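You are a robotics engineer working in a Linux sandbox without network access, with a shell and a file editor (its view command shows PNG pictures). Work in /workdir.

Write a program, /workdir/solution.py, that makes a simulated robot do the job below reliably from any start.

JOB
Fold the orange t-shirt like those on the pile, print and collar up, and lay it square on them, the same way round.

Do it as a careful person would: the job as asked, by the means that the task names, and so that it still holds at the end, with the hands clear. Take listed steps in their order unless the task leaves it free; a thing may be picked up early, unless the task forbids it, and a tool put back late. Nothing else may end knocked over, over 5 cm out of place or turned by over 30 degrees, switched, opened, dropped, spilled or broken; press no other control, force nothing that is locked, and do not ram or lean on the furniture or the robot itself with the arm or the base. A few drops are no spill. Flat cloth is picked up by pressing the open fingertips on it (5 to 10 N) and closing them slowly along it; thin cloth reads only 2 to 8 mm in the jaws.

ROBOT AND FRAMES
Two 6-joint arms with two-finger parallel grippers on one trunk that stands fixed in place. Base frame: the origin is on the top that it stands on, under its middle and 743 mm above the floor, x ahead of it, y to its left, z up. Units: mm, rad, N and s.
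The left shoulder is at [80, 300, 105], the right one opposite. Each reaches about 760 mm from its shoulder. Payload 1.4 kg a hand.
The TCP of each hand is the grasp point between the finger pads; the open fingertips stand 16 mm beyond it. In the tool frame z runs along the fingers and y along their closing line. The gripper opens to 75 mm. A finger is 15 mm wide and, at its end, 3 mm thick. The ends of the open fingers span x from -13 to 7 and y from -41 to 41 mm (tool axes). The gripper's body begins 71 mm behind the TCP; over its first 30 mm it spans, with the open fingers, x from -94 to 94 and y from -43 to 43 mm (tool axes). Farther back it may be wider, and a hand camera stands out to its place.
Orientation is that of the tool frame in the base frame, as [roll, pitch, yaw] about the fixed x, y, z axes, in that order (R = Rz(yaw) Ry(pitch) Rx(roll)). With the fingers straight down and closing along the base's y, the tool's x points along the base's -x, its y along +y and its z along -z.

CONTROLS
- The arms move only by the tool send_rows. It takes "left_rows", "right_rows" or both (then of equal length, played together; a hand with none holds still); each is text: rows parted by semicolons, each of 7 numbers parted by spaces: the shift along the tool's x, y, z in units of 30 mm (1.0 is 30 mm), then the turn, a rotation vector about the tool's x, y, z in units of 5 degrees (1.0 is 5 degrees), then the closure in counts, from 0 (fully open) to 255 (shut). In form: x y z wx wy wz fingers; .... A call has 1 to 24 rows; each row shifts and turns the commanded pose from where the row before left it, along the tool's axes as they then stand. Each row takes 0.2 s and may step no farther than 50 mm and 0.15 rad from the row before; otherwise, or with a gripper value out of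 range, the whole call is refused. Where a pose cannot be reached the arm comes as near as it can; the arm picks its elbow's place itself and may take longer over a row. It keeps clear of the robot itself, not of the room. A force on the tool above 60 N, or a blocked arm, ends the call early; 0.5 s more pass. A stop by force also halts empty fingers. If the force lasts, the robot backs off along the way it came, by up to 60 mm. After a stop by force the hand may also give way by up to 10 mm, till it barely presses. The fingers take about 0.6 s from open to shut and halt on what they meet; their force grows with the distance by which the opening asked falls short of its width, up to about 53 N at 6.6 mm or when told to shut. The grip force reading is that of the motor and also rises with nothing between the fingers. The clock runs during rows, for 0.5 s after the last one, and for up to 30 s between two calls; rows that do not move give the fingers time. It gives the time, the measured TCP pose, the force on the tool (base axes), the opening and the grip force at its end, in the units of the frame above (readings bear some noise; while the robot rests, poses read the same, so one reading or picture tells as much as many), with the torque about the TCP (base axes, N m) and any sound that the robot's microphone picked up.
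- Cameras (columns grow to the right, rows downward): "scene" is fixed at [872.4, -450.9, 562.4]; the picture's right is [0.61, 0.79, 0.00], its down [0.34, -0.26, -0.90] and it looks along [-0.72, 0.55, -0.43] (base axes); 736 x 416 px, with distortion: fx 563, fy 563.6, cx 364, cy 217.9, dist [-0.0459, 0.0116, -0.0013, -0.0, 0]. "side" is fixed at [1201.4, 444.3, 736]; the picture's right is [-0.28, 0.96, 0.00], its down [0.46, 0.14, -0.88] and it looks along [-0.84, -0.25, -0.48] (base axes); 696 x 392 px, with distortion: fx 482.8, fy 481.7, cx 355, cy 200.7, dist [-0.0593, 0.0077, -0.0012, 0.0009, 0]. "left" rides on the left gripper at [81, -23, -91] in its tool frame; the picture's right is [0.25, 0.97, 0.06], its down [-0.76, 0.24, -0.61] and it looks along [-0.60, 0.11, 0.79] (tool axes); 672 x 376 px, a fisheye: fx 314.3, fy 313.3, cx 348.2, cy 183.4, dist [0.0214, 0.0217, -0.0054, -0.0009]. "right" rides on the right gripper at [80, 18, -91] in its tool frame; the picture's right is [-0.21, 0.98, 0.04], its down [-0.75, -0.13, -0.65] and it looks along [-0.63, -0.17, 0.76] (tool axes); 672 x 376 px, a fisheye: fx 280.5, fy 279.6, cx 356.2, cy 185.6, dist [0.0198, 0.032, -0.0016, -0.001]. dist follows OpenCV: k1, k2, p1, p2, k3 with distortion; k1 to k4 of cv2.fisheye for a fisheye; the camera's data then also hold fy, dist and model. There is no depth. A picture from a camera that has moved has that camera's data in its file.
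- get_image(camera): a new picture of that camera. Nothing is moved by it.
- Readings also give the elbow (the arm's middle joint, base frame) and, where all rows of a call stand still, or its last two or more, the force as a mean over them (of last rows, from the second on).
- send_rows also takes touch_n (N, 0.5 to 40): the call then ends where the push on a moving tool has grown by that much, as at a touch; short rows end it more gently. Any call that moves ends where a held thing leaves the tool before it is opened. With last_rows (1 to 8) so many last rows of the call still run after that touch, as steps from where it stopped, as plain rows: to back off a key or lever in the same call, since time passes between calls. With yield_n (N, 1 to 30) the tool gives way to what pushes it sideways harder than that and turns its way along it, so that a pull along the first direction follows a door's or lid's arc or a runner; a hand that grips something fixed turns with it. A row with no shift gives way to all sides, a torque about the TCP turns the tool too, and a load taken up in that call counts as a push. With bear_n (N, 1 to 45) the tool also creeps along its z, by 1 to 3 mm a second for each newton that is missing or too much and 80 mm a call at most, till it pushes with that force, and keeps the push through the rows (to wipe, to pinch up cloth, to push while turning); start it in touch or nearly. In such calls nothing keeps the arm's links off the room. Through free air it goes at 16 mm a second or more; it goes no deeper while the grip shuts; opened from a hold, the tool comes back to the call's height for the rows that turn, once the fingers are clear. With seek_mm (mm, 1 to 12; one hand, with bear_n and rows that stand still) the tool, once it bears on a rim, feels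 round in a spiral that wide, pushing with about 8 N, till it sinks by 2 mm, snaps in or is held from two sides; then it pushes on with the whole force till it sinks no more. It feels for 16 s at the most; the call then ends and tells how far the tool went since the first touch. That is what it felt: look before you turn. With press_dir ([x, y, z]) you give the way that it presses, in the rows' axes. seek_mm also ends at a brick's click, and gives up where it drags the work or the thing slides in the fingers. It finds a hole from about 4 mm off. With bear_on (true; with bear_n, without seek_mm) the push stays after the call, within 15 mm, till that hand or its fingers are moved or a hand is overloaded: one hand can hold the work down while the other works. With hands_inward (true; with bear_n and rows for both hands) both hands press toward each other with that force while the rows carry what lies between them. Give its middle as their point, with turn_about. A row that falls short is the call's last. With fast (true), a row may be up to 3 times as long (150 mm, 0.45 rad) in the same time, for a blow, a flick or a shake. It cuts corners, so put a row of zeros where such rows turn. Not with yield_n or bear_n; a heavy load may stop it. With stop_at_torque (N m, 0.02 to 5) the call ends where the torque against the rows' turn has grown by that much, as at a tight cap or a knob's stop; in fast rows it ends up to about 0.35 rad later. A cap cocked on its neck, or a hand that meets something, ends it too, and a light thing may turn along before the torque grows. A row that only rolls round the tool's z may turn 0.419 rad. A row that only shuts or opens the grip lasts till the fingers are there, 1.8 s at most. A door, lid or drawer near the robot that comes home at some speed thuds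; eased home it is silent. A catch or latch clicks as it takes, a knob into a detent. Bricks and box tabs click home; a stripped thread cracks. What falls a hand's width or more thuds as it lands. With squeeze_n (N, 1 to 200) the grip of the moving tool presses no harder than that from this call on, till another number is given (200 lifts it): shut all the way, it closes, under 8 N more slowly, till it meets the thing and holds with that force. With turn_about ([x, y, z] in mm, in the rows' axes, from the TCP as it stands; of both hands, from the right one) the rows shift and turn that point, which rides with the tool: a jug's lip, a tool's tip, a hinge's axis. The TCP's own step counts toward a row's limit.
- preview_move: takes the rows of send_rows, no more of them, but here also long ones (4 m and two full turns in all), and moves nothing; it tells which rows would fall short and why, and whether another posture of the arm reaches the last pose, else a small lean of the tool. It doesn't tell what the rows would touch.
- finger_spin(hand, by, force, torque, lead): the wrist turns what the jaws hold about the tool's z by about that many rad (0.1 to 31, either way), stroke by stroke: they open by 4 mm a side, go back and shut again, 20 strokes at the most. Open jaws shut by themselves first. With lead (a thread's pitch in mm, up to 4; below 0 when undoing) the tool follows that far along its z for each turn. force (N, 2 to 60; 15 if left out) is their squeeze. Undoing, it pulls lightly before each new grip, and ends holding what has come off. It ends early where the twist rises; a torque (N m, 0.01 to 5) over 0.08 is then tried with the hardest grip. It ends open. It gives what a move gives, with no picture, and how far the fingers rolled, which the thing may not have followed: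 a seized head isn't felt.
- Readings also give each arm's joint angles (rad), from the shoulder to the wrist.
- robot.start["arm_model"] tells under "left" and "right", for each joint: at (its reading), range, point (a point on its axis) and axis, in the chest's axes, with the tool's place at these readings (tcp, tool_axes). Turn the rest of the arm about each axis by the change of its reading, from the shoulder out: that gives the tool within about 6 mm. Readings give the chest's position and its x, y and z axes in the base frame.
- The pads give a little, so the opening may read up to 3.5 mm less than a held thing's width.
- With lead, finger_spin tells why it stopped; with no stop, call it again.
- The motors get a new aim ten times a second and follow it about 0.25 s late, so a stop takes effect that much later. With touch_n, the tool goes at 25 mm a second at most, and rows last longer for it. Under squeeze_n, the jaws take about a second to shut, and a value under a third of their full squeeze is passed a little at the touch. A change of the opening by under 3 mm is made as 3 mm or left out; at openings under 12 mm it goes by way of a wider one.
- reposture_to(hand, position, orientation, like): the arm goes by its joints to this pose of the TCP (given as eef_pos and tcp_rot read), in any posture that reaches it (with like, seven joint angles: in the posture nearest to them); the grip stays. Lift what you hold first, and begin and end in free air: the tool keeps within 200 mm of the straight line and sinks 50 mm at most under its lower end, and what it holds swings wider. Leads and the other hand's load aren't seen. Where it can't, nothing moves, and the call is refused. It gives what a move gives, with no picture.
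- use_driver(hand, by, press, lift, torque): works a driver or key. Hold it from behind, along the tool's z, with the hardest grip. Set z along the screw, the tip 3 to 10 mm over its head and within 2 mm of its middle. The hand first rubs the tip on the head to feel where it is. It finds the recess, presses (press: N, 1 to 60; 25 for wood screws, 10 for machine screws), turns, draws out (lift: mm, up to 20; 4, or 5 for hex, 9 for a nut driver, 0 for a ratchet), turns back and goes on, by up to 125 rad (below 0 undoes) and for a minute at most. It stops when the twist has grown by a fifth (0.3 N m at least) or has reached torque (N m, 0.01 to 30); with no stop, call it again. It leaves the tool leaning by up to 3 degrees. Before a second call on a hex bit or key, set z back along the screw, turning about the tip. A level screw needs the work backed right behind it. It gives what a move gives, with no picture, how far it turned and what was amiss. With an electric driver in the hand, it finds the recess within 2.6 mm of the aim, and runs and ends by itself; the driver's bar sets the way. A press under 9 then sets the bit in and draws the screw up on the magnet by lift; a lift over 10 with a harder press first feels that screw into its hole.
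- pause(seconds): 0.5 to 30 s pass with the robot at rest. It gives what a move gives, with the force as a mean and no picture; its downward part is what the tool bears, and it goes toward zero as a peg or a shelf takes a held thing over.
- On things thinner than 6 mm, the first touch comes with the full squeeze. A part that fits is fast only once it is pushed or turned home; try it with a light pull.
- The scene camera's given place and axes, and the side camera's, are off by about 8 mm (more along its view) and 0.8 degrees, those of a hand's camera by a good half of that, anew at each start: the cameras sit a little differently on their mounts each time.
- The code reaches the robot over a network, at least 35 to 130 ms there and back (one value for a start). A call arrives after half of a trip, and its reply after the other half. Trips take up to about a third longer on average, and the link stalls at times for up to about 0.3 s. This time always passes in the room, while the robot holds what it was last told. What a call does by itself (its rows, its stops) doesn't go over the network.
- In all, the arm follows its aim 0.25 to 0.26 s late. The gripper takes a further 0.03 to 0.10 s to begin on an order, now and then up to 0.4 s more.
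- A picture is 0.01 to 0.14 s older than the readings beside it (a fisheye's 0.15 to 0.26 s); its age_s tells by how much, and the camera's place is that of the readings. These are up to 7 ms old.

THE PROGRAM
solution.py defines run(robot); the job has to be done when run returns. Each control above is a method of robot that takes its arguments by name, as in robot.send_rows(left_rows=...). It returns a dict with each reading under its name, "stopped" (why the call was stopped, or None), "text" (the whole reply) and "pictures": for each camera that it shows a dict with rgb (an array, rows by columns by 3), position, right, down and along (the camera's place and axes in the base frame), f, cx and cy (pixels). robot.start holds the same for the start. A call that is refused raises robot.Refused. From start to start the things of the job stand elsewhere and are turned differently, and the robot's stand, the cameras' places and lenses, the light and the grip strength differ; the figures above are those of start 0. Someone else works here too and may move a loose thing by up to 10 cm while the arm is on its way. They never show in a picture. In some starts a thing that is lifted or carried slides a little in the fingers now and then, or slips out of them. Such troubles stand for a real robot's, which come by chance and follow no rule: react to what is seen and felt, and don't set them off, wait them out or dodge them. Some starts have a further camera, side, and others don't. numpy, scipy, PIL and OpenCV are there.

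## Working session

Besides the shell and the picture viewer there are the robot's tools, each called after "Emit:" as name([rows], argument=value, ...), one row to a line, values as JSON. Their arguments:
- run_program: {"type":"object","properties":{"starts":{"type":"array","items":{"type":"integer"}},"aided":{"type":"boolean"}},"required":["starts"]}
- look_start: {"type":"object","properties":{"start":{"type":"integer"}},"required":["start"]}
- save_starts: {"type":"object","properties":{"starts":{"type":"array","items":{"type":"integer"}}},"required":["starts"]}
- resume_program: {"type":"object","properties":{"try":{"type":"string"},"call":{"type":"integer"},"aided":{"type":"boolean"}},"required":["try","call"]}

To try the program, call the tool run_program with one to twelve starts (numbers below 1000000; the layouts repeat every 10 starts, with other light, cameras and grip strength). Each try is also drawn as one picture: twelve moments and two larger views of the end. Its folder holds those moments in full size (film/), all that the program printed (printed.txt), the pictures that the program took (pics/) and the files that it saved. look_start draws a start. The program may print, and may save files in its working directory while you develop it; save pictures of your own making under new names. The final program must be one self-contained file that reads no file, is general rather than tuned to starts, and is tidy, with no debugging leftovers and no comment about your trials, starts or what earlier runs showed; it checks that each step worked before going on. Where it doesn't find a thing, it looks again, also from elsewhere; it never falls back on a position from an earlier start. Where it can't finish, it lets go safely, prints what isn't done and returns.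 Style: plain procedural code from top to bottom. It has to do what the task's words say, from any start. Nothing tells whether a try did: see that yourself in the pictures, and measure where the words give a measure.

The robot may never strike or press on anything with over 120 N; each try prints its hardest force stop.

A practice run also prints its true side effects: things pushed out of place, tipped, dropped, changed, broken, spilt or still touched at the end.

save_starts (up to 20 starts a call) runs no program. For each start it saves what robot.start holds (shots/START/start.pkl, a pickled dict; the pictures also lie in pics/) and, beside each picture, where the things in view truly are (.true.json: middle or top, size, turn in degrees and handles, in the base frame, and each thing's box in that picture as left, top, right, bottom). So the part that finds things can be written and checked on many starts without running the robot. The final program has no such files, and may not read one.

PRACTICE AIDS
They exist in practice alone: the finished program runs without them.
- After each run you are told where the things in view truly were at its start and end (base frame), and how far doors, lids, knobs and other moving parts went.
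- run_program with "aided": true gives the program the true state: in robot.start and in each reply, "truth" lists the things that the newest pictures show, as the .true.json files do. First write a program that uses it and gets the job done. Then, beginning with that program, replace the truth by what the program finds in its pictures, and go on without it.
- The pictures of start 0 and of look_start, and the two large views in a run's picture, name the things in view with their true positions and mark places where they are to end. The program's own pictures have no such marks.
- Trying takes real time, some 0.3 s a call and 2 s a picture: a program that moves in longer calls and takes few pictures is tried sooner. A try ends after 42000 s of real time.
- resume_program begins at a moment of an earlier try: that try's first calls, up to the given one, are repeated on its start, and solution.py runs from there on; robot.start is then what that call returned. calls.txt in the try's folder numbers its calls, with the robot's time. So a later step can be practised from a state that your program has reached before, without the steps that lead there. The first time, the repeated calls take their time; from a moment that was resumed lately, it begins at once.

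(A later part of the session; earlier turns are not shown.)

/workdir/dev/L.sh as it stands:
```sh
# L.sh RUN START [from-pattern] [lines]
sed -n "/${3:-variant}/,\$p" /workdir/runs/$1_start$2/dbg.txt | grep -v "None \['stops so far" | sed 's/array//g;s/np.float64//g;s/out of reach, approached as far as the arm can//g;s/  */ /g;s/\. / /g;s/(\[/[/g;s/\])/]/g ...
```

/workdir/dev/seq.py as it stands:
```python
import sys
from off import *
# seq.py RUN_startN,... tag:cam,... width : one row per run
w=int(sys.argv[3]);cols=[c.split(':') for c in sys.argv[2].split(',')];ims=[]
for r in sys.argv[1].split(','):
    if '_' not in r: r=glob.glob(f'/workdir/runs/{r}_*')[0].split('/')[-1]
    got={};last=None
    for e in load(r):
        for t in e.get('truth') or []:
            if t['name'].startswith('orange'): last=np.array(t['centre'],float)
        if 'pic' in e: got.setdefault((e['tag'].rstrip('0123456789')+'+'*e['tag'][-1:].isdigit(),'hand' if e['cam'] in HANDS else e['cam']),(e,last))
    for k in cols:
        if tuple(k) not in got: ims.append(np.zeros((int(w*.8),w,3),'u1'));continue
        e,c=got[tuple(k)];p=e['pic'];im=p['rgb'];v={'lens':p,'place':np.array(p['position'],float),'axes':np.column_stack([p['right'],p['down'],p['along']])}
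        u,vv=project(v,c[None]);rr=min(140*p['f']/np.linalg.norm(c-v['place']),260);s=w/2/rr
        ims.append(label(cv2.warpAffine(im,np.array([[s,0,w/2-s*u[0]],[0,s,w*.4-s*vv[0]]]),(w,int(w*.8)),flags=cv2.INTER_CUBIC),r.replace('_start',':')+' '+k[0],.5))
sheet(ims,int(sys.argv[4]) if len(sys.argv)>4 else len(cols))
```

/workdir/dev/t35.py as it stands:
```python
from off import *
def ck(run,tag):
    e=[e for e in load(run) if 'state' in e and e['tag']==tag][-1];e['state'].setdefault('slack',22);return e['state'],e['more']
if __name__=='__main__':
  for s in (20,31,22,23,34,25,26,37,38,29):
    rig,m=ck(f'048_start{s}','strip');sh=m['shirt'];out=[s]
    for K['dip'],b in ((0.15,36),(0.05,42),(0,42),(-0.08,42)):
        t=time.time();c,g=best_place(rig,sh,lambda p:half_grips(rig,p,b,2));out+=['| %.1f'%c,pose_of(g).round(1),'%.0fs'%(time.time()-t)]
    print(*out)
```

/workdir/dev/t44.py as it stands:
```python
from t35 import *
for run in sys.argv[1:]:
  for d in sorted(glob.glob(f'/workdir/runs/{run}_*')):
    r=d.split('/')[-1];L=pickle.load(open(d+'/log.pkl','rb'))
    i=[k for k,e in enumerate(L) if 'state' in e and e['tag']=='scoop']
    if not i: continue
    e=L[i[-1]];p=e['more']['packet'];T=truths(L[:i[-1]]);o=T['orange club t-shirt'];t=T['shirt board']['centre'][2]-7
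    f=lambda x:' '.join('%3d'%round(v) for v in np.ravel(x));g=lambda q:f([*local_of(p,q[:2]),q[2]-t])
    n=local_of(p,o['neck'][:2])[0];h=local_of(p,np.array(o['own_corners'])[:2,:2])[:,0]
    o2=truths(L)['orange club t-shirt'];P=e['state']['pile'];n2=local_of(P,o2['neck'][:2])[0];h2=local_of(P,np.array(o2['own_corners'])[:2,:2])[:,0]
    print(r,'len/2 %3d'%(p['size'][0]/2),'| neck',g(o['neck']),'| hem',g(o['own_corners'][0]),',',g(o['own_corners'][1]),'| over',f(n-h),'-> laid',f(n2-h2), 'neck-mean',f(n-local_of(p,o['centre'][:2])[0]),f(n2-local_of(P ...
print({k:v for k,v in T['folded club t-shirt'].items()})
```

View /workdir/v/a.jpg

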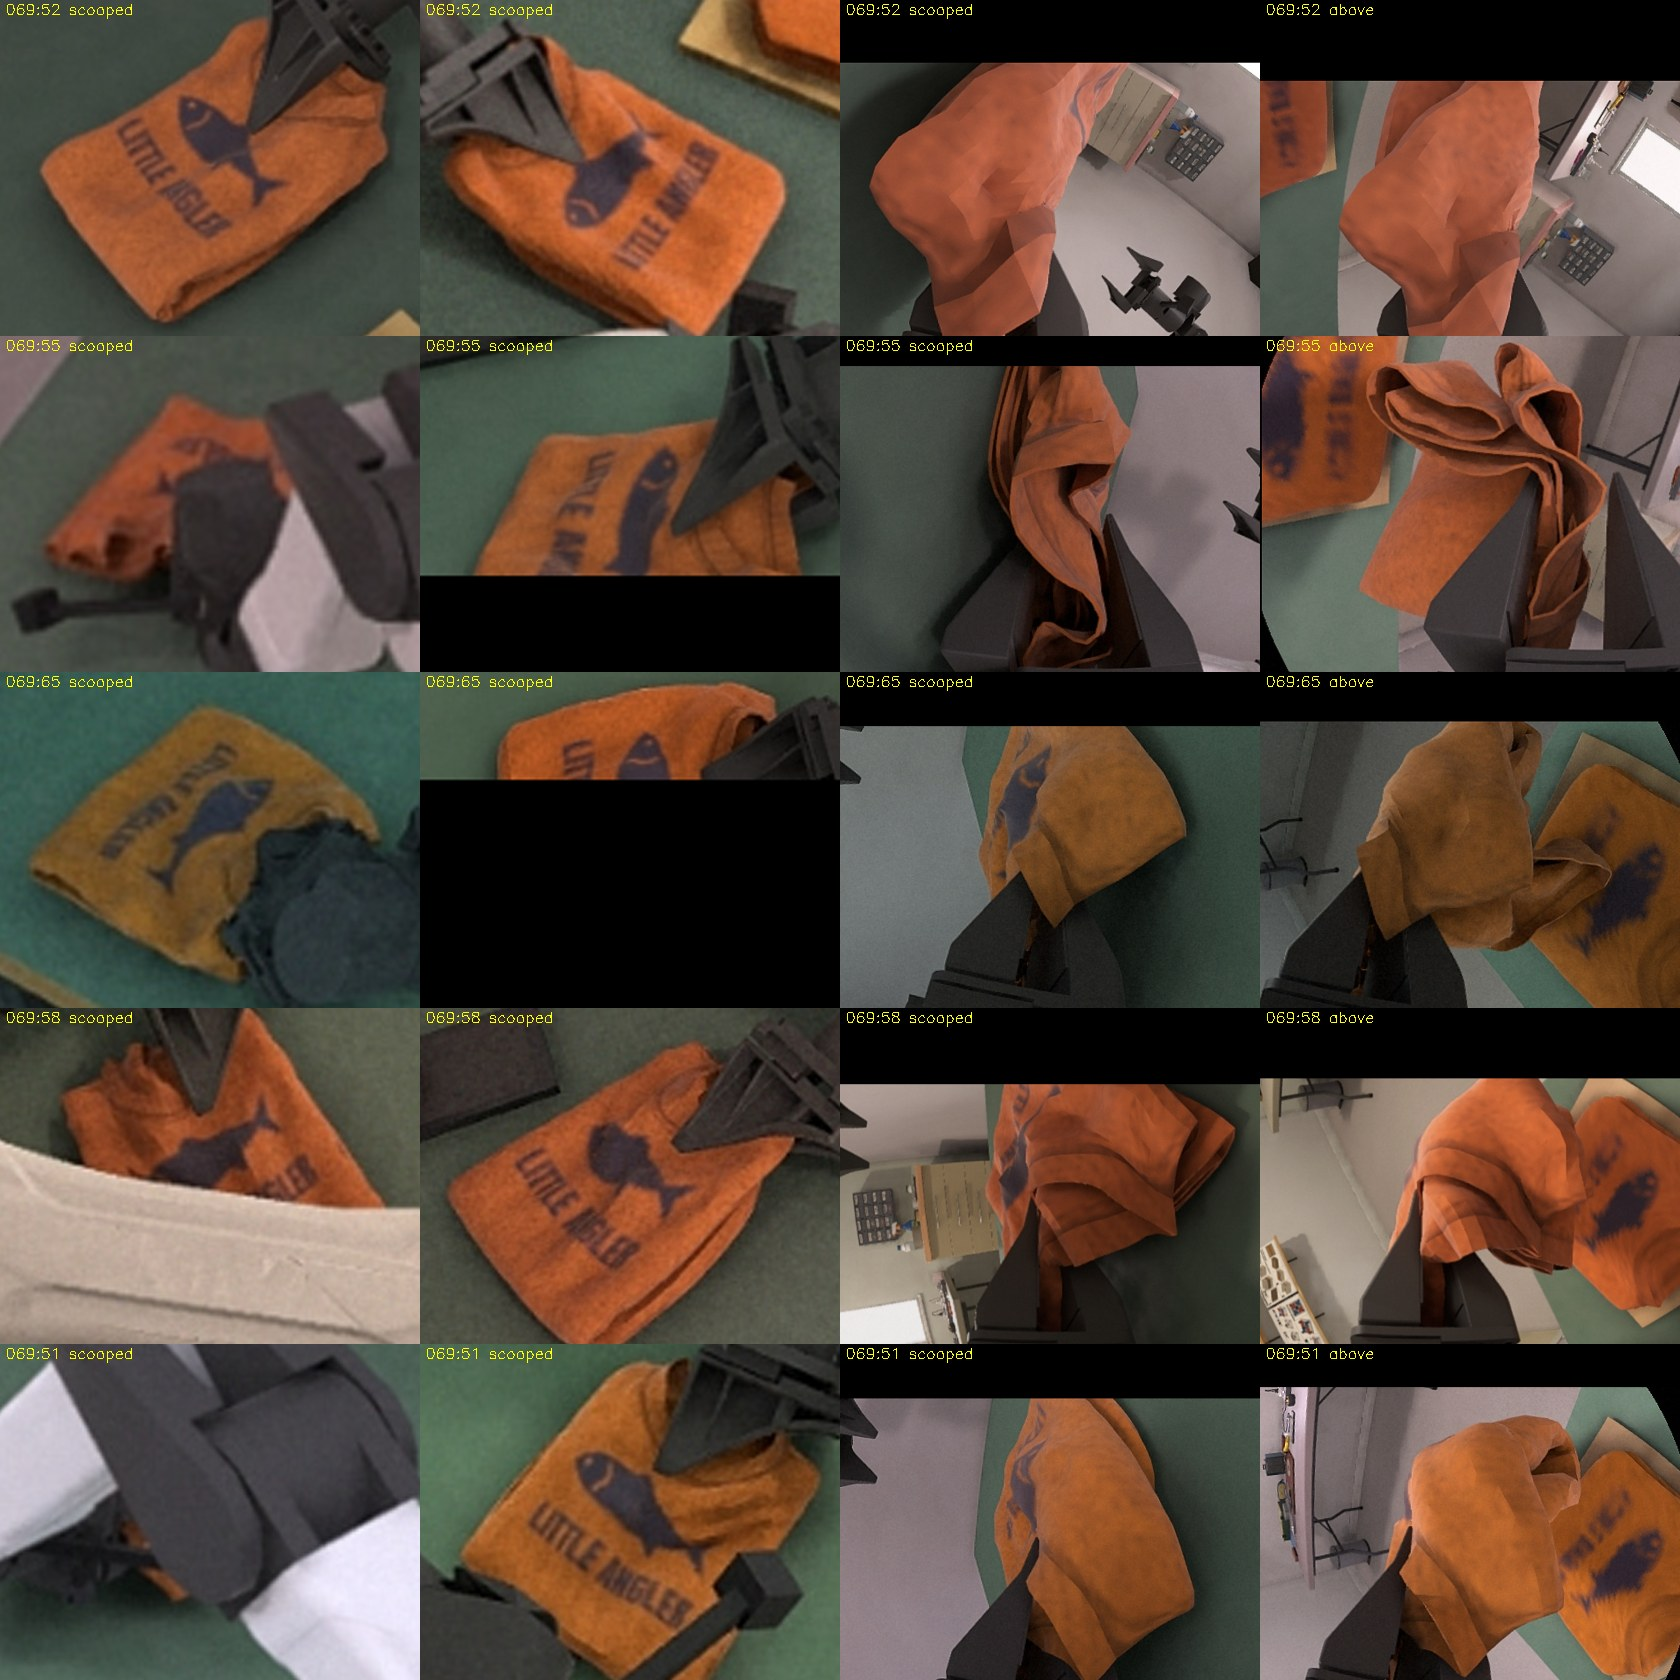

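```bash
cd /workdir/dev && python ev.py 060; python t44.py 069; python res.py 069: 6 300 h >/dev/null; cp ../v/a.jpg ../v/b.jpg; python strip.py 069:50,069:60,069:54,069:66,069:55,069:65 300
```

```text
  30 l 0.0 0.6 0.3 | mean -14 1 | neck 90 23 | corners -96 -70, 86 -68, 66 89, -101 73 | turn 3 | z 15 44 open 0.27
  40 l 0.0 0.6 0.3 | mean -23 0 | neck 77 -6 | corners -96 -65, 95 -35, 74 71, -93 64 | turn 6 | z 19 64 open 0.22
  41 l 0.0 0.0 0.3 | mean -6 3 | neck 86 5 | corners -94 -79, 83 -69, 86 81, -89 86 | turn 1 | z 13 35 open 0.26
42 not laid ['the shirt cannot be brought within reach.']
  43 l 0.0 0.1 0.3 | mean -24 0 | neck 31 1 | corners -100 -73, 58 -66, 65 51, -109 70 | turn -2 | z 16 41 open 0.22
  44 r 0.0 0.7 0.1 | mean -16 3 | neck 88 -1 | corners -107 -75, 84 -81, 77 83, -95 92 | turn -2 | z 16 40 open 0.3
  45 l 0.0 -0.1 0.3 | mean 2 -5 | neck 99 9 | corners -88 -77, 85 -88, 98 81, -79 88 | turn -3 | z 14 39 open 0.27
  46 r 0.0 0.7 0.3 | mean -18 -4 | neck 86 -7 | corners -93 -78, 80 -67, 72 72, -98 60 | turn 4 | z 17 47 open 0.24
  56 r 0.0 0.7 0.3 | mean -8 -5 | neck 97 -4 | corners -88 -90, 92 -77, 92 76, -99 70 | turn 3 | z 17 42 open 0.28
  47 r 0.0 0.8 0.3 | mean -7 0 | neck 96 7 | corners -90 -82, 90 -80, 85 76, -101 79 | turn 0 | z 12 33 open 0.28
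  48 l 0.0 0.0 0.3 | mean -34 5 | neck 43 14 | corners -123 -72, 64 -65, 60 77, -117 88 | turn 0 | z 13 34 open 0.26
  49 l 0.0 0.2 0.3 | mean -12 -1 | neck 79 8 | corners -102 -80, 84 -72, 76 81, -100 81 | turn 1 | z 13 35 open 0.27
069_start50 len/2  94 | neck  76   3  13 | hem  83  19  17 ,  78 -29  13 | over  -6  -2 -> laid  -3  17 neck-mean  82  96
069_start51 len/2  95 | neck  88   6   7 | hem  78  26  11 ,  76 -25  15 | over  10  13 -> laid   6  15 neck-mean  93  89
069_start52 len/2 101 | neck  93   2   2 | hem  66  15  11 ,  62  -3  12 | over  27  31 -> laid  31  28 neck-mean 100  98
069_start53 len/2  97 | neck  95  20   5 | hem  76  25  13 ,  56 -17  12 | over  20  39 -> laid  25  29 neck-mean  98  99
069_start54 len/2  98 | neck  83   5   4 | hem  66  44  12 ,  63 -33  11 | over  17  20 -> laid  35  17 neck-mean  98  94
069_start55 len/2  97 | neck  91   7   6 | hem  81  27  11 ,  75 -36  10 | over   9  16 -> laid  -6  44 neck-mean  94  81
069_start57 len/2  98 | neck  89  10   5 | hem  63  19  12 ,  68 -21  11 | over  26  21 -> laid  24  84 neck-mean  97 102
069_start58 len/2  92 | neck  85   0  14 | hem  73  21  11 ,  68 -20  16 | over  12  17 -> laid  14   9 neck-mean  93  87
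069_start59 len/2  97 | neck  90   3   8 | hem  76  21  12 ,  76 -22  16 | over  14  13 -> laid  15  14 neck-mean  97  97
069_start60 len/2  97 | neck  87   1  15 | hem  79  13  14 ,  73 -41  10 | over   8  14 -> laid   6  26 neck-mean 100 102
069_start65 len/2  98 | neck  89   0   3 | hem  63  11  10 ,  63 -20  11 | over  26  25 -> laid  17 114 neck-mean  99  97
069_start66 len/2  92 | neck  81  -5   8 | hem  79  15  10 ,  62 -69   7 | over   2  19 -> laid   3  27 neck-mean  88  92
{'name': 'folded club t-shirt', 'centre': [565.0, -538.0, 35.0], 'corners': [[459.0, -589.0, 34.0], [569.0, -656.0, 31.0], [678.0, -519.0, 43.0], [535.0, -433.0, 42.0]], 'top_z': 46.0}
```

View /workdir/v/b.jpg

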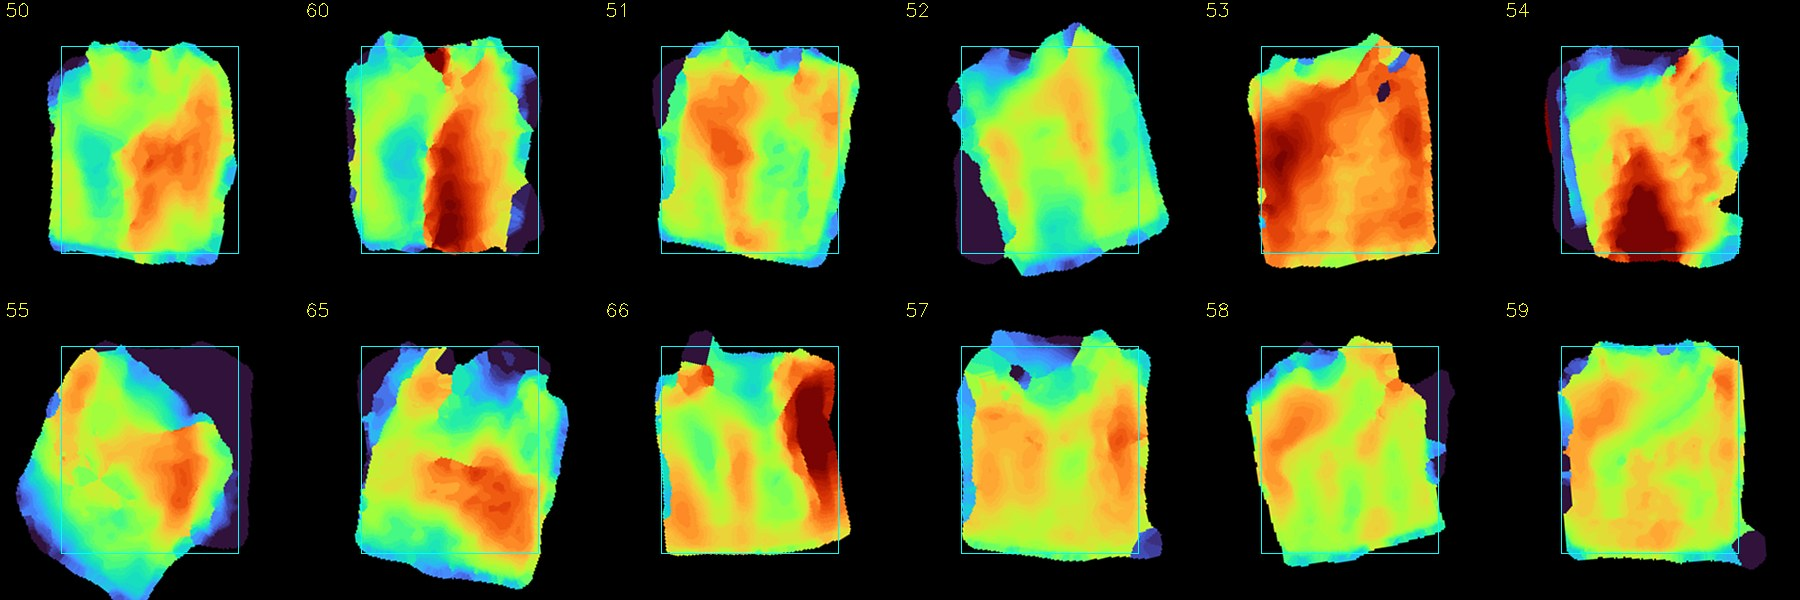

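View /workdir/v/a.jpg

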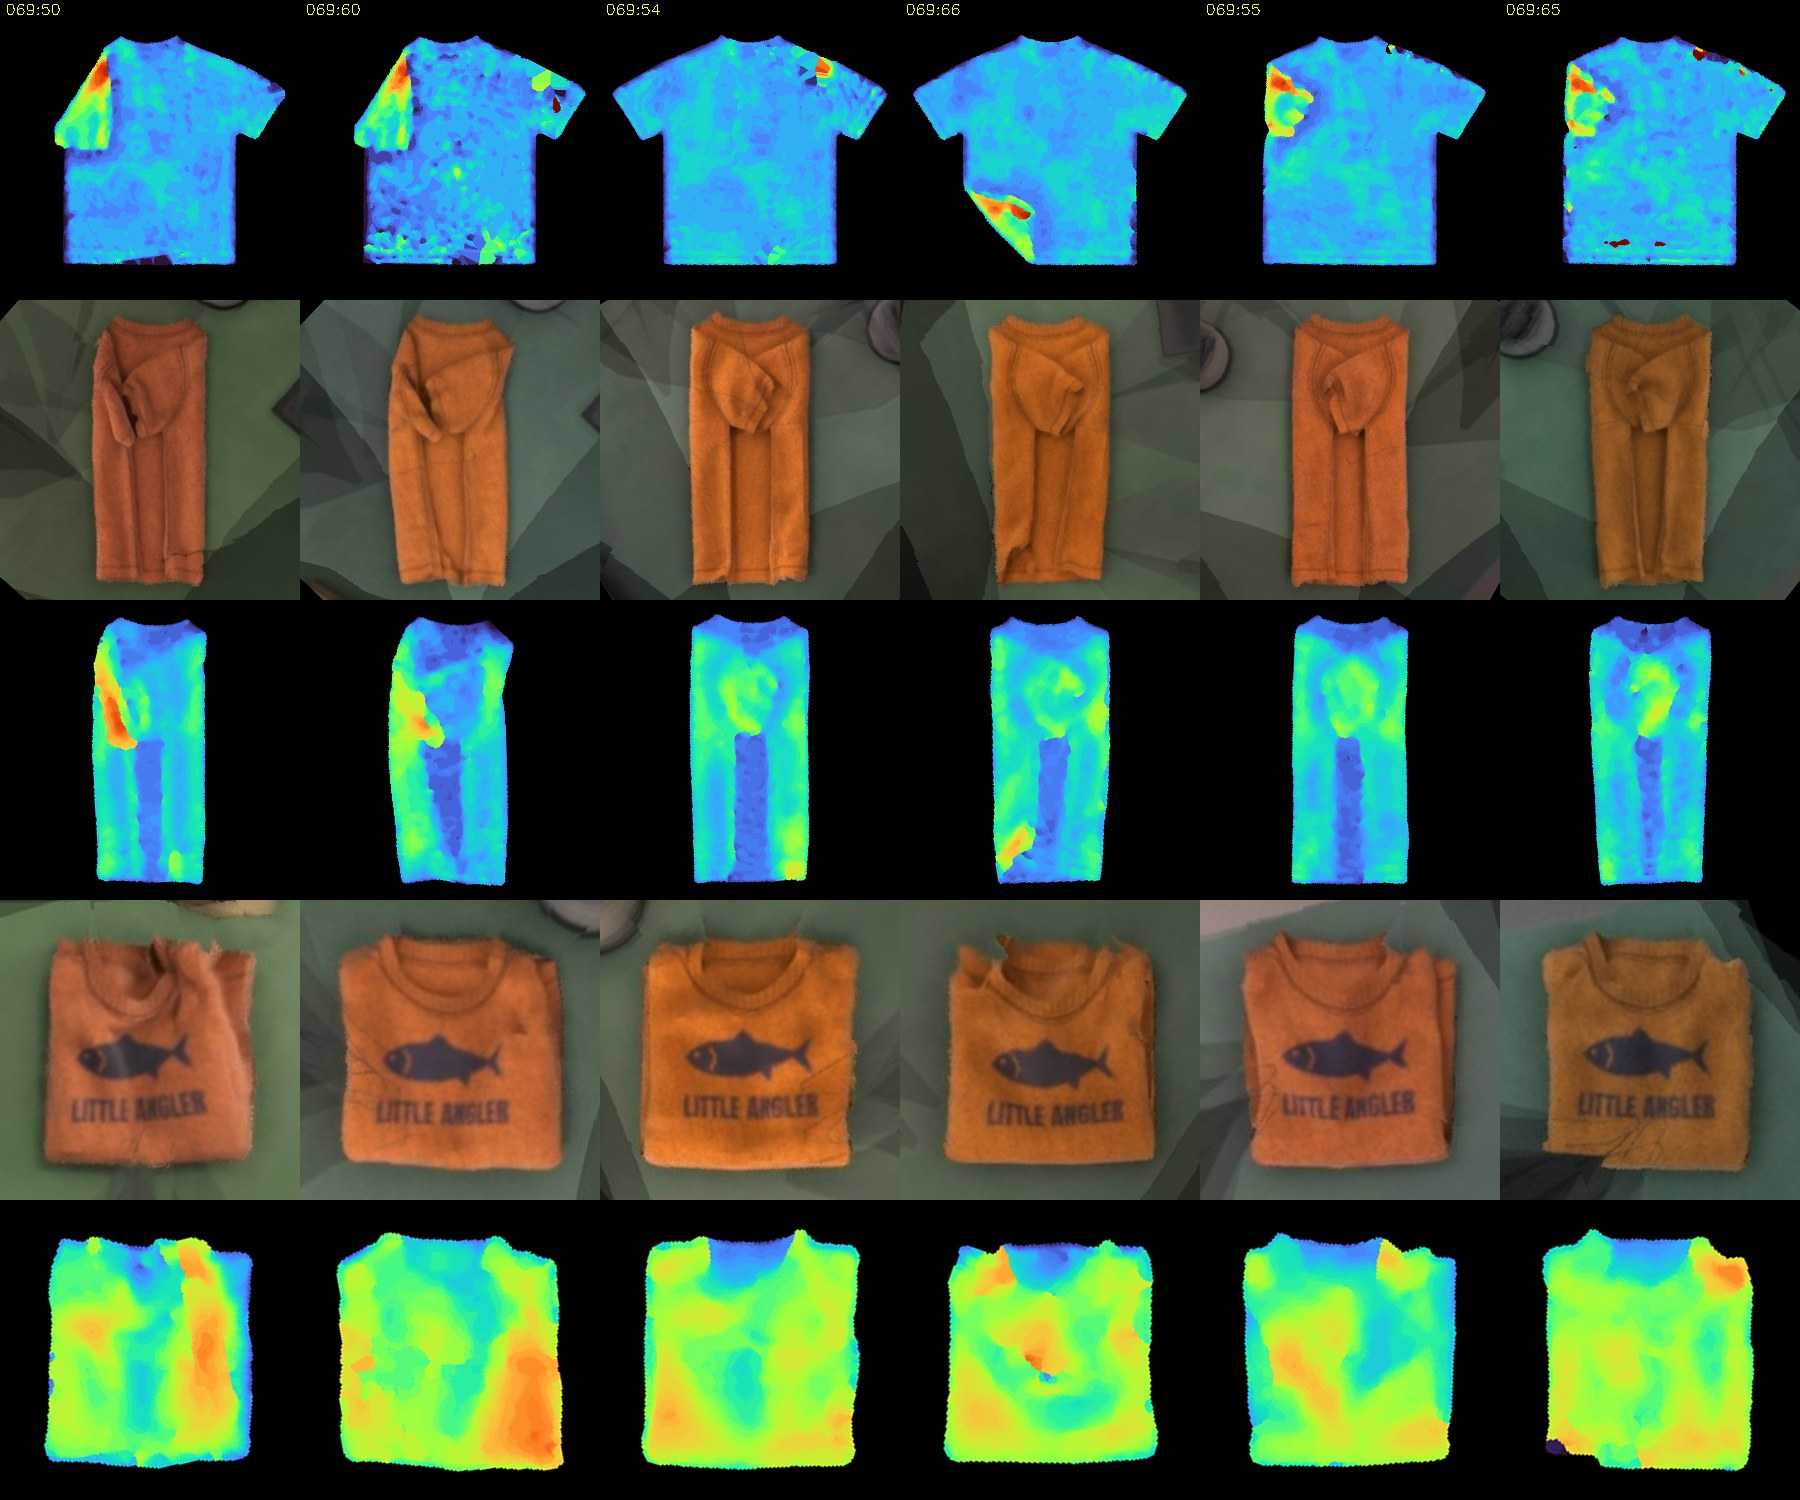

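```bash
cd /workdir/dev && python story.py 069:50,60,66 7 260; W=170 bash L.sh 069 50 "CHECKPOINT flat" 45 | grep -v "^ *\(left\|right\)\|edges"
```

```text
CHECKPOINT flat 85
best place 1.8 (324,95) -152 sc
best place 1.2 (264,55) 97 scal
short 0 slack 22 area 29947
best place 1.2 (264,55) 97 scal
choose 49.8 limit 1.5 None
choose 0.0 limit 3.0 [(0.0)], {'left': ([345., 233.], [1., 0., 0.], [ 0., 0., -1.]), 'right': ([270., -56.], [0.38, 0.92, 0 ], [ 0., 0., -1.])})
slide 12
== slid seen call 108 clock 128.5 real 284
 (262,53) 92 scale 0.99 covered 0.9
short 3 slack 22 area 29653
best place 1.4 (282,73) 102 sca
choose 2.1 limit 2.3 [(2.1)], {'left': ([456., 139.], [ 1 , 0.04, -0.05], [-0.04, -0.2 , -0.98]), 'right': ([ 395., -114.], [-0.96, -0.29, 0.05], [-0.05, -0 , -1 ])})
== pinch True call 115 clock 146.7 real 413
== lead True call 116 clock 148.5 real 433
== lead True call 117 clock 149.7 real 446
== lead True call 118 clock 150.9 real 462
== lead True call 119 clock 152.4 real 482
== fold seen call 135 clock 168.4 real 522
 (276,49) 91 scale 0.99 covered 0.86
short 6 slack 22 area 21076
best place 1.6 (256,89) -138 sc
choose 24.0 limit 1.9 None
choose 3.0 limit 3.0 [(3.0)], {'left': ([320., 155.], [0.92, 0.38, 0 ], [-0.15, 0.36, -0.92]), 'right': ([180., -72.], [0.71, 0.71, 0 ], [ 0.14, -0.14, -0.98])})
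slide 12
== slid seen call 159 clock 208.7 real 699
 (247,98) -138 scale 0.99 covered 0.76
short 29 slack 22 area 18657
choose 0.0 limit 40.0 [(0.0)], {'left': ([369., 210.], [0.92, 0.38, 0 ], [ 0., 0., -1.]), 'right': ([338., 25.], [0.71, 0.71, 0 ], [ 0., 0., -1.])})
slide 12
== slid seen call 182 clock 236.7 real 822
 (249,100) -140 scale 0.99 covered 0.83
```

View /workdir/v/a.jpg

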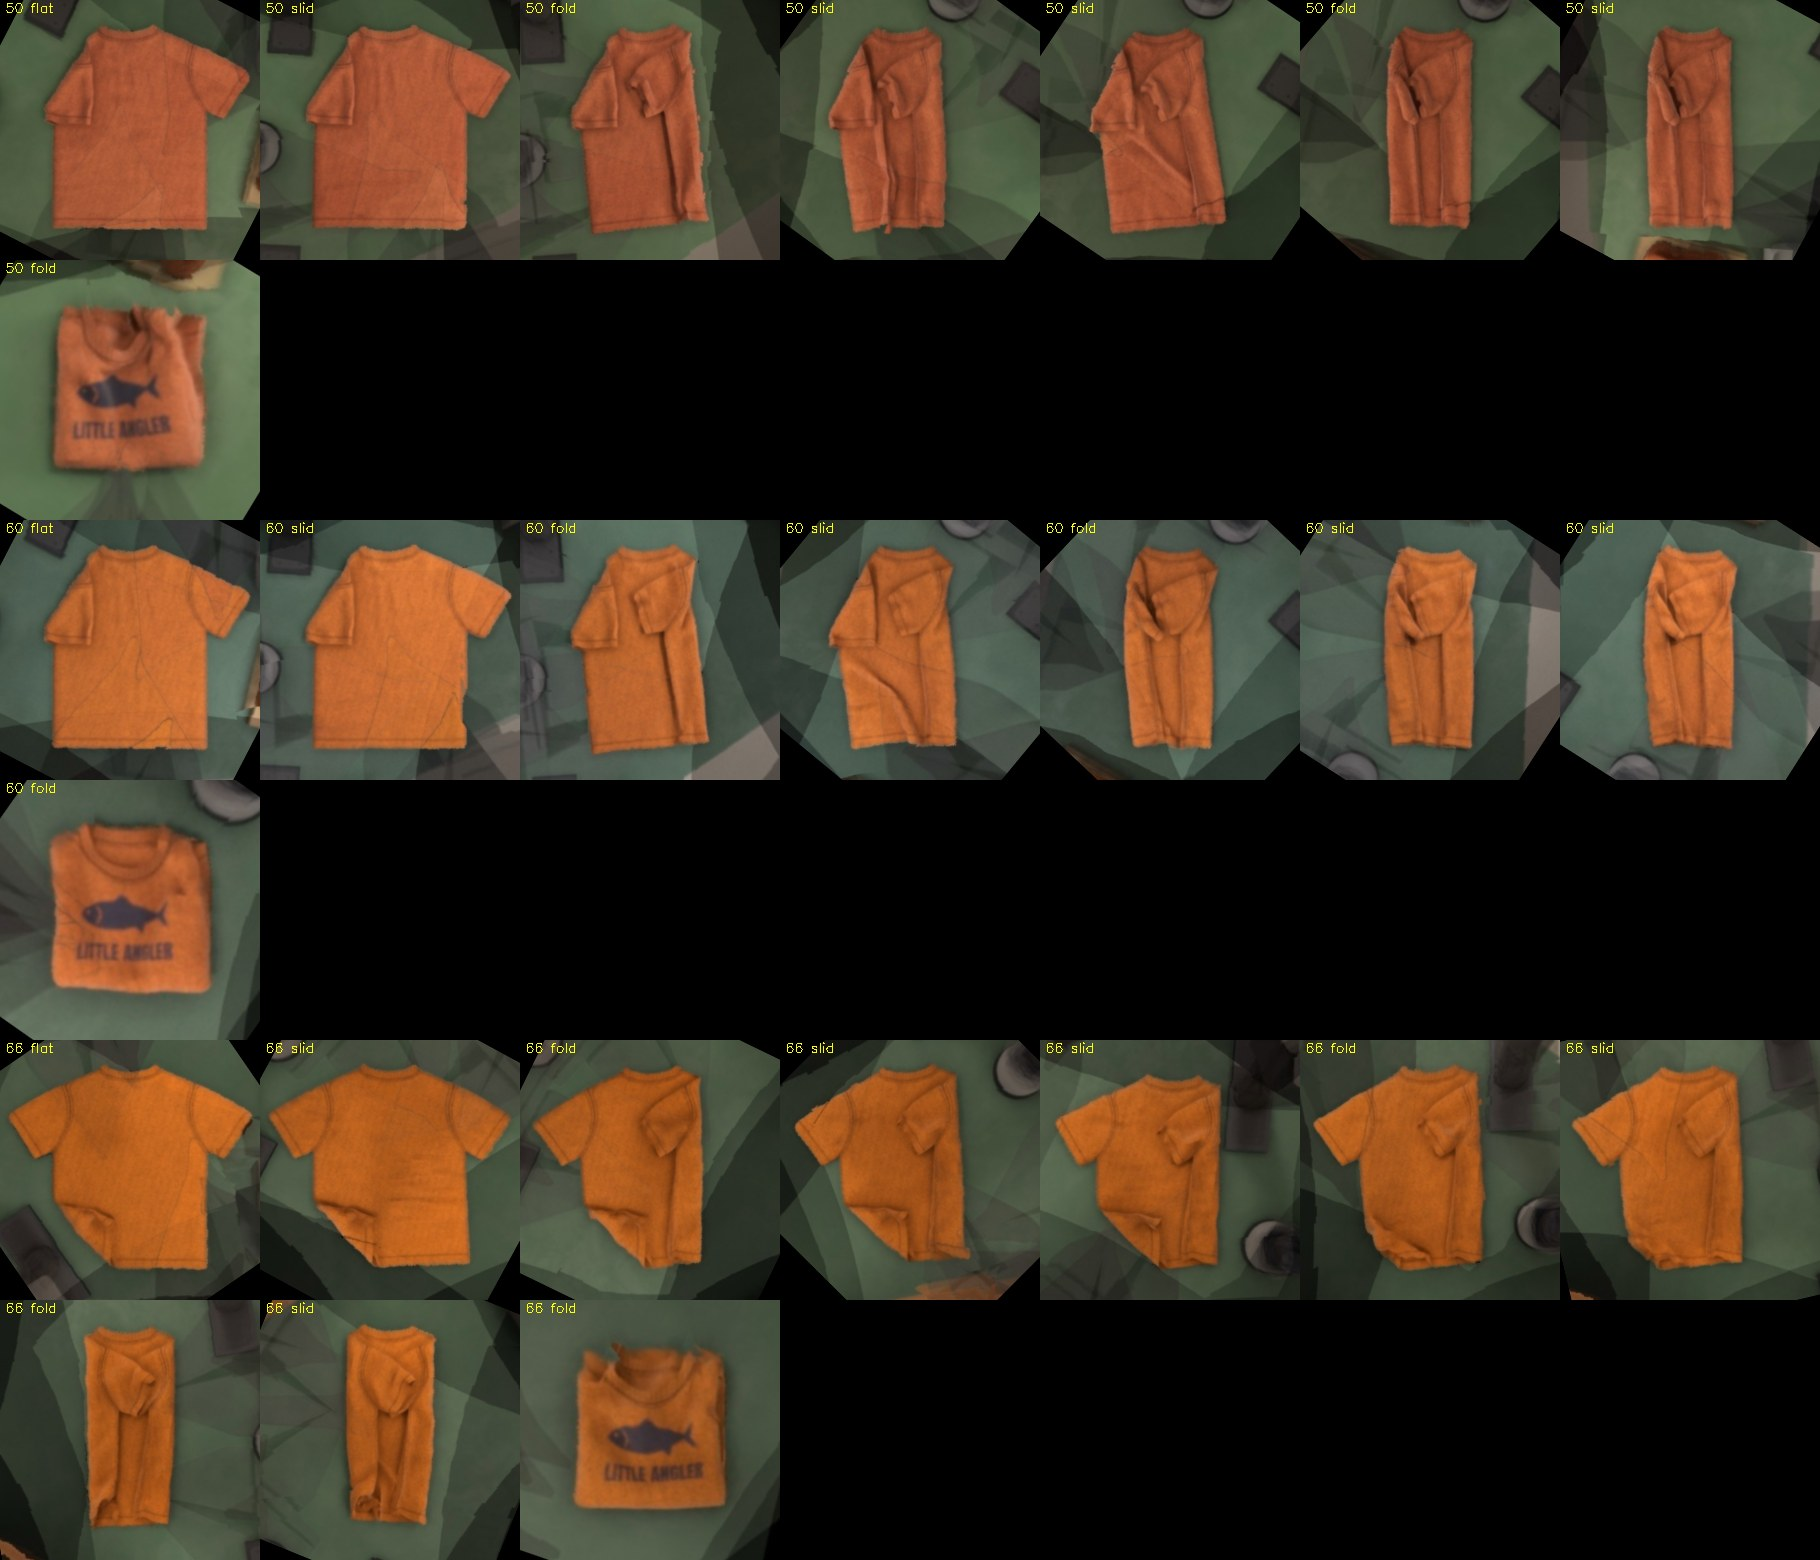

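```bash
cd /workdir/dev && python seq.py 069_start54,060_start44,069_start57,069_start60,069_start59 scooped:side,scooped:scene,above:side,above:scene,above:hand 340; python t46.py 069 | cut -c1-150
```

```text
(no output)
```

View /workdir/v/a.jpg

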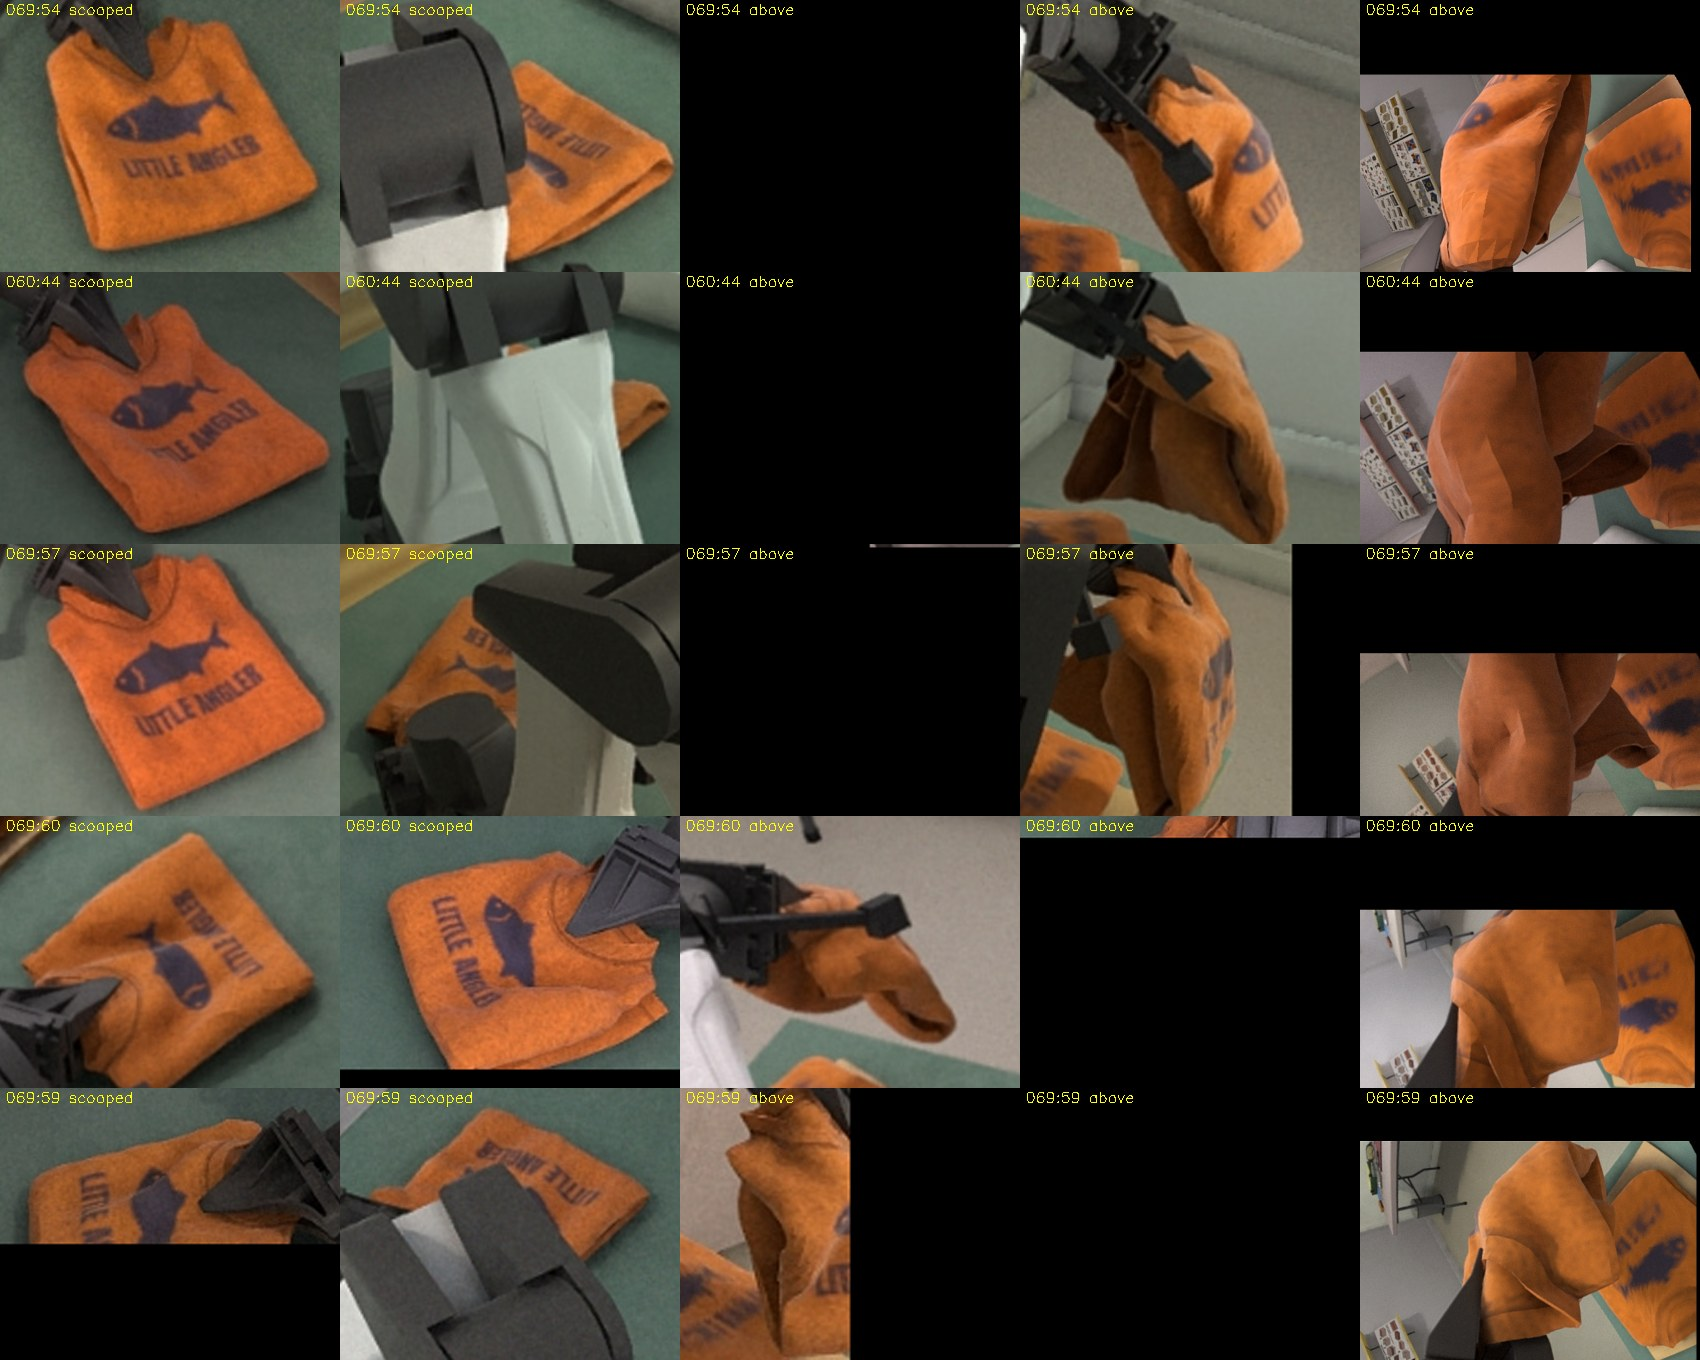

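```bash
cd /workdir/dev && cp -r ../src src_069 && diff src_060/g_stack.py ../src/g_stack.py | cut -c1-200; cat e16.py ed.py; grep CHECKPOINT ../runs/069_*/dbg.txt | grep "scoop\|flat" | sed 's/.*start//;s/\/dbg.txt:CHECKPOINT//' | tr '\n' ';'
```

```text
8c8
< def scoop_pose(rig, hold, packet, height, opening=0.0, back=0.0, along=0.0, steep=0.0):
---
> def scoop_pose(rig, hold, packet, height, opening=0.0, back=0.0, along=0.0, steep=0.0, swing=0.0):
11c11
<     From its place under the packet, that finger stands `back` along itself and `along` the packet; steep tips it forward.
---
>     From its place under the packet, that finger stands `back` along itself and `along` the packet; steep tips it, and swing turns it.
13c13
<     out = packet["angle"] + hold["skew"]
---
>     out = packet["angle"] + hold["skew"] + swing
25a26,31
> def entering_stops(hold, height):
>     """The stops that slide the lower finger under the packet. It enters at a slant, for head on it would push the collar along."""
>     start = (K["depth"] * np.cos(hold["skew"]) + 16) / np.cos(hold["entry"])
>     return [(height, 75, back, 0, 0, (hold["entry"] - hold["skew"]) * np.clip(back / K["swing"], 0, 1)) for back in np.linspace(start, -K["retreat"], 15)]
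> 
> 
59c65,66
<     holds = [hold for hold in holds if cost(hold) < min(map(cost, holds)) + 4]
---
>     holds = [{**hold, "entry": sign * max(K["entry"], abs(hold["skew"]))} for hold in holds for sign in (-1, 1)
>              if cost(hold) < min(map(cost, holds)) + 4 and sign * hold["skew"] > -0.15]
65c72
<     stops = [(20, 75, back, 0, 0) for back in (K["depth"] + 25, 40, 0)] + lifting_stops(hold)[:2] + [(170, 0, 0, 0, hold["steep"])]
---
>     stops = [entering_stops(hold, 20)[k] for k in (0, 9, -1)] + lifting_stops(hold)[:2] + [(170, 0, 0, 0, hold["steep"])]
96,97c103,104
<     hand, other, start = hold["hand"], OTHER[hold["hand"]], K["depth"] + 25
<     down = scoop_way(rig, hold, packet, [(height, 75, start) for height in (70, 40, 18, 6)])
---
>     hand, other, entering = hold["hand"], OTHER[hold["hand"]], entering_stops(hold, 0)
>     down = scoop_way(rig, hold, packet, [entering_stops(hold, height)[0] for height in (70, 40, 18, 6)])
100c107,108
<     under = scoop_way(rig, hold, packet, [(0, 75, back) for back in (start + 0.1, *np.linspace(start, -K["retreat"], 13), 0.1 - K["retreat"], -K["retreat"] / 2, 0.1)], 2.0)
---
>     easing = [(0, 75, back) for back in (0.1 - K["retreat"], -K["retreat"] / 2, 0.1)]
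>     under = scoop_way(rig, hold, packet, entering_stops(hold, 0.1)[:1] + entering + easing, 2.0)
106c114,115
<         follow(rig, {hand: scoop_way(rig, hold, packet, [(10, 75, back) for back in (0, 0.1, start / 2, start)])} if rig["opening"][hand] < 75 else {hand: down[2:3]})
---
>         leaving = scoop_way(rig, hold, packet, [(10, 75, 0), (10, 75, 0.1), *entering_stops(hold, 10)[-3::-3]])
>         follow(rig, {hand: leaving if rig["opening"][hand] < 75 else leaving[-1:]})

def true_state(tag):
    T = TRUTH; o = T['orange club t-shirt']; p = T['folded club t-shirt']
    a = np.radians(T['shirt board']['yaw'] + 90); a += np.pi * (abs(wrap(a - RIG[0]['pile']['angle'])) > 2)
    F = {'centre': np.array(p['centre'][:2]), 'angle': a, 'scale': 1}
    c = local_of(F, np.array(o['corners'])[:, :2]); q = c[np.argsort(np.arctan2(*(c - c.mean(0)).T[::-1]))]
    f = lambda x: ' '.join('%d' % round(v) for v in np.ravel(x))
    print('TRUE', tag, '| mean', f(local_of(F, o['centre'][:2])), '| neck', f(local_of(F, o['neck'][:2])), '| corners', ', '.join(map(f, q)), '| turn', f(np.degrees(angle_of(q[1] + q[2] - q[0] - q[3]))),
          '| z', f([o['centre'][2] - p['top_z'], o['top_z'] - p['top_z']]), 'open', o['lies_open'], '| pile', f(p['centre']), f(p['top_z']))
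RIG = []
def glance(rig, tag):
    stage(tag); c = rig['pile']['centre']
    look_around(rig, nearer_hand(c), c, NEAR_STANDS[1:2], 75); true_state(tag); snap(rig, tag, ['side', 'scene'])
def pat_test(rig, force, places):
    pile = rig['pile']
    for at in places:
        grip = make_grip([np.r_[spot(pile, at), rig['table'] + pile['top'] + 20]], 0, pinch_axes(0, np.arange(8) * np.pi / 8, 0.0))
        plan = choose(rig, plan_grips(rig, [grip]), 99) or plan_grips(rig, [grip])[0][1]
        (hand, grip), = plan.items()
        way = [(pressing(hand, joints_for(rig, hand, grip['tips'][0] + h * UP, grip['R']), f * force), 0) for h, f in ((60, 0), (25, 0), (10, 0), (0, 0.5), (-2, 1), (-2.1, 1), (-2, 0.3), (10, 0), (60, 0))]
        travel(rig, {hand: way[0][0]}); follow(rig, {hand: way[:6]}); say(rig, 'pat', [hand]); follow(rig, {hand: way[6:]})
def main(rig):
    pop_variant(); K.update(P); RIG.append(rig)
    packet = restore(rig)['packet']
    hand, flip, skew = P['hold']; length = packet['size'][0]
    hold = {"hand": hand, "flip": flip, "skew": skew, "steep": K['steep'], "flat": K['flat'], "hang": length - K["depth"] * np.cos(skew),
            "at": np.array([length / 2 - K["depth"] * np.cos(skew), -K.get('aside', 15) * np.sin(skew)]), }
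    plan = plan_grips(rig, scoop_grips(rig, hold, packet))[0][1]
    if scoop(rig, hold, packet, plan) and carry(rig, hold, packet):
        glance(rig, 'laid')
        for force in P.get('pat', []):
            pat_test(rig, force, [(-65, 0), (-15, 0), (35, 0)]); glance(rig, 'laid%d' % force)
import re,glob
def find(pat):
    f=[p for p in sorted(glob.glob('/workdir/src/*.py')) if pat in open(p).read()]; assert len(f)==1,(pat[:70],f); return f[0]
def sub(old,new):
    path=find(old);s=open(path).read(); assert s.count(old)==1,(path,old[:60],s.count(old)); open(path,'w').write(s.replace(old,new))
def fn(name,new):
    path=find('def %s('%name);s=open(path).read()
    m=re.search(r'^def %s\(.*\n(?:(?:[ \t].*)?\n)*?(?=\n*(?:\S|\Z))'%name,s,re.M); assert m,name
    open(path,'w').write(s[:m.start()]+new.strip('\n')+'\n'+s[m.end():] if new.strip() else (s[:m.start()]+s[m.end():].lstrip('\n')).rstrip('\n')+'\n')
50 flat 85;50 scoop 320;51 flat 85;51 scoop 324;52 flat 85;52 scoop 347;53 flat 85;53 scoop 319;54 flat 85;54 scoop 320;55 flat 85;55 scoop 378;57 flat 88;57 scoop 300;58 flat 85;58 scoop 324;59 flat 88;59 scoop 348;60 flat 85;60 scoop 358;65 flat 85;65 scoop 404;66 flat 85;66 scoop 401;
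```

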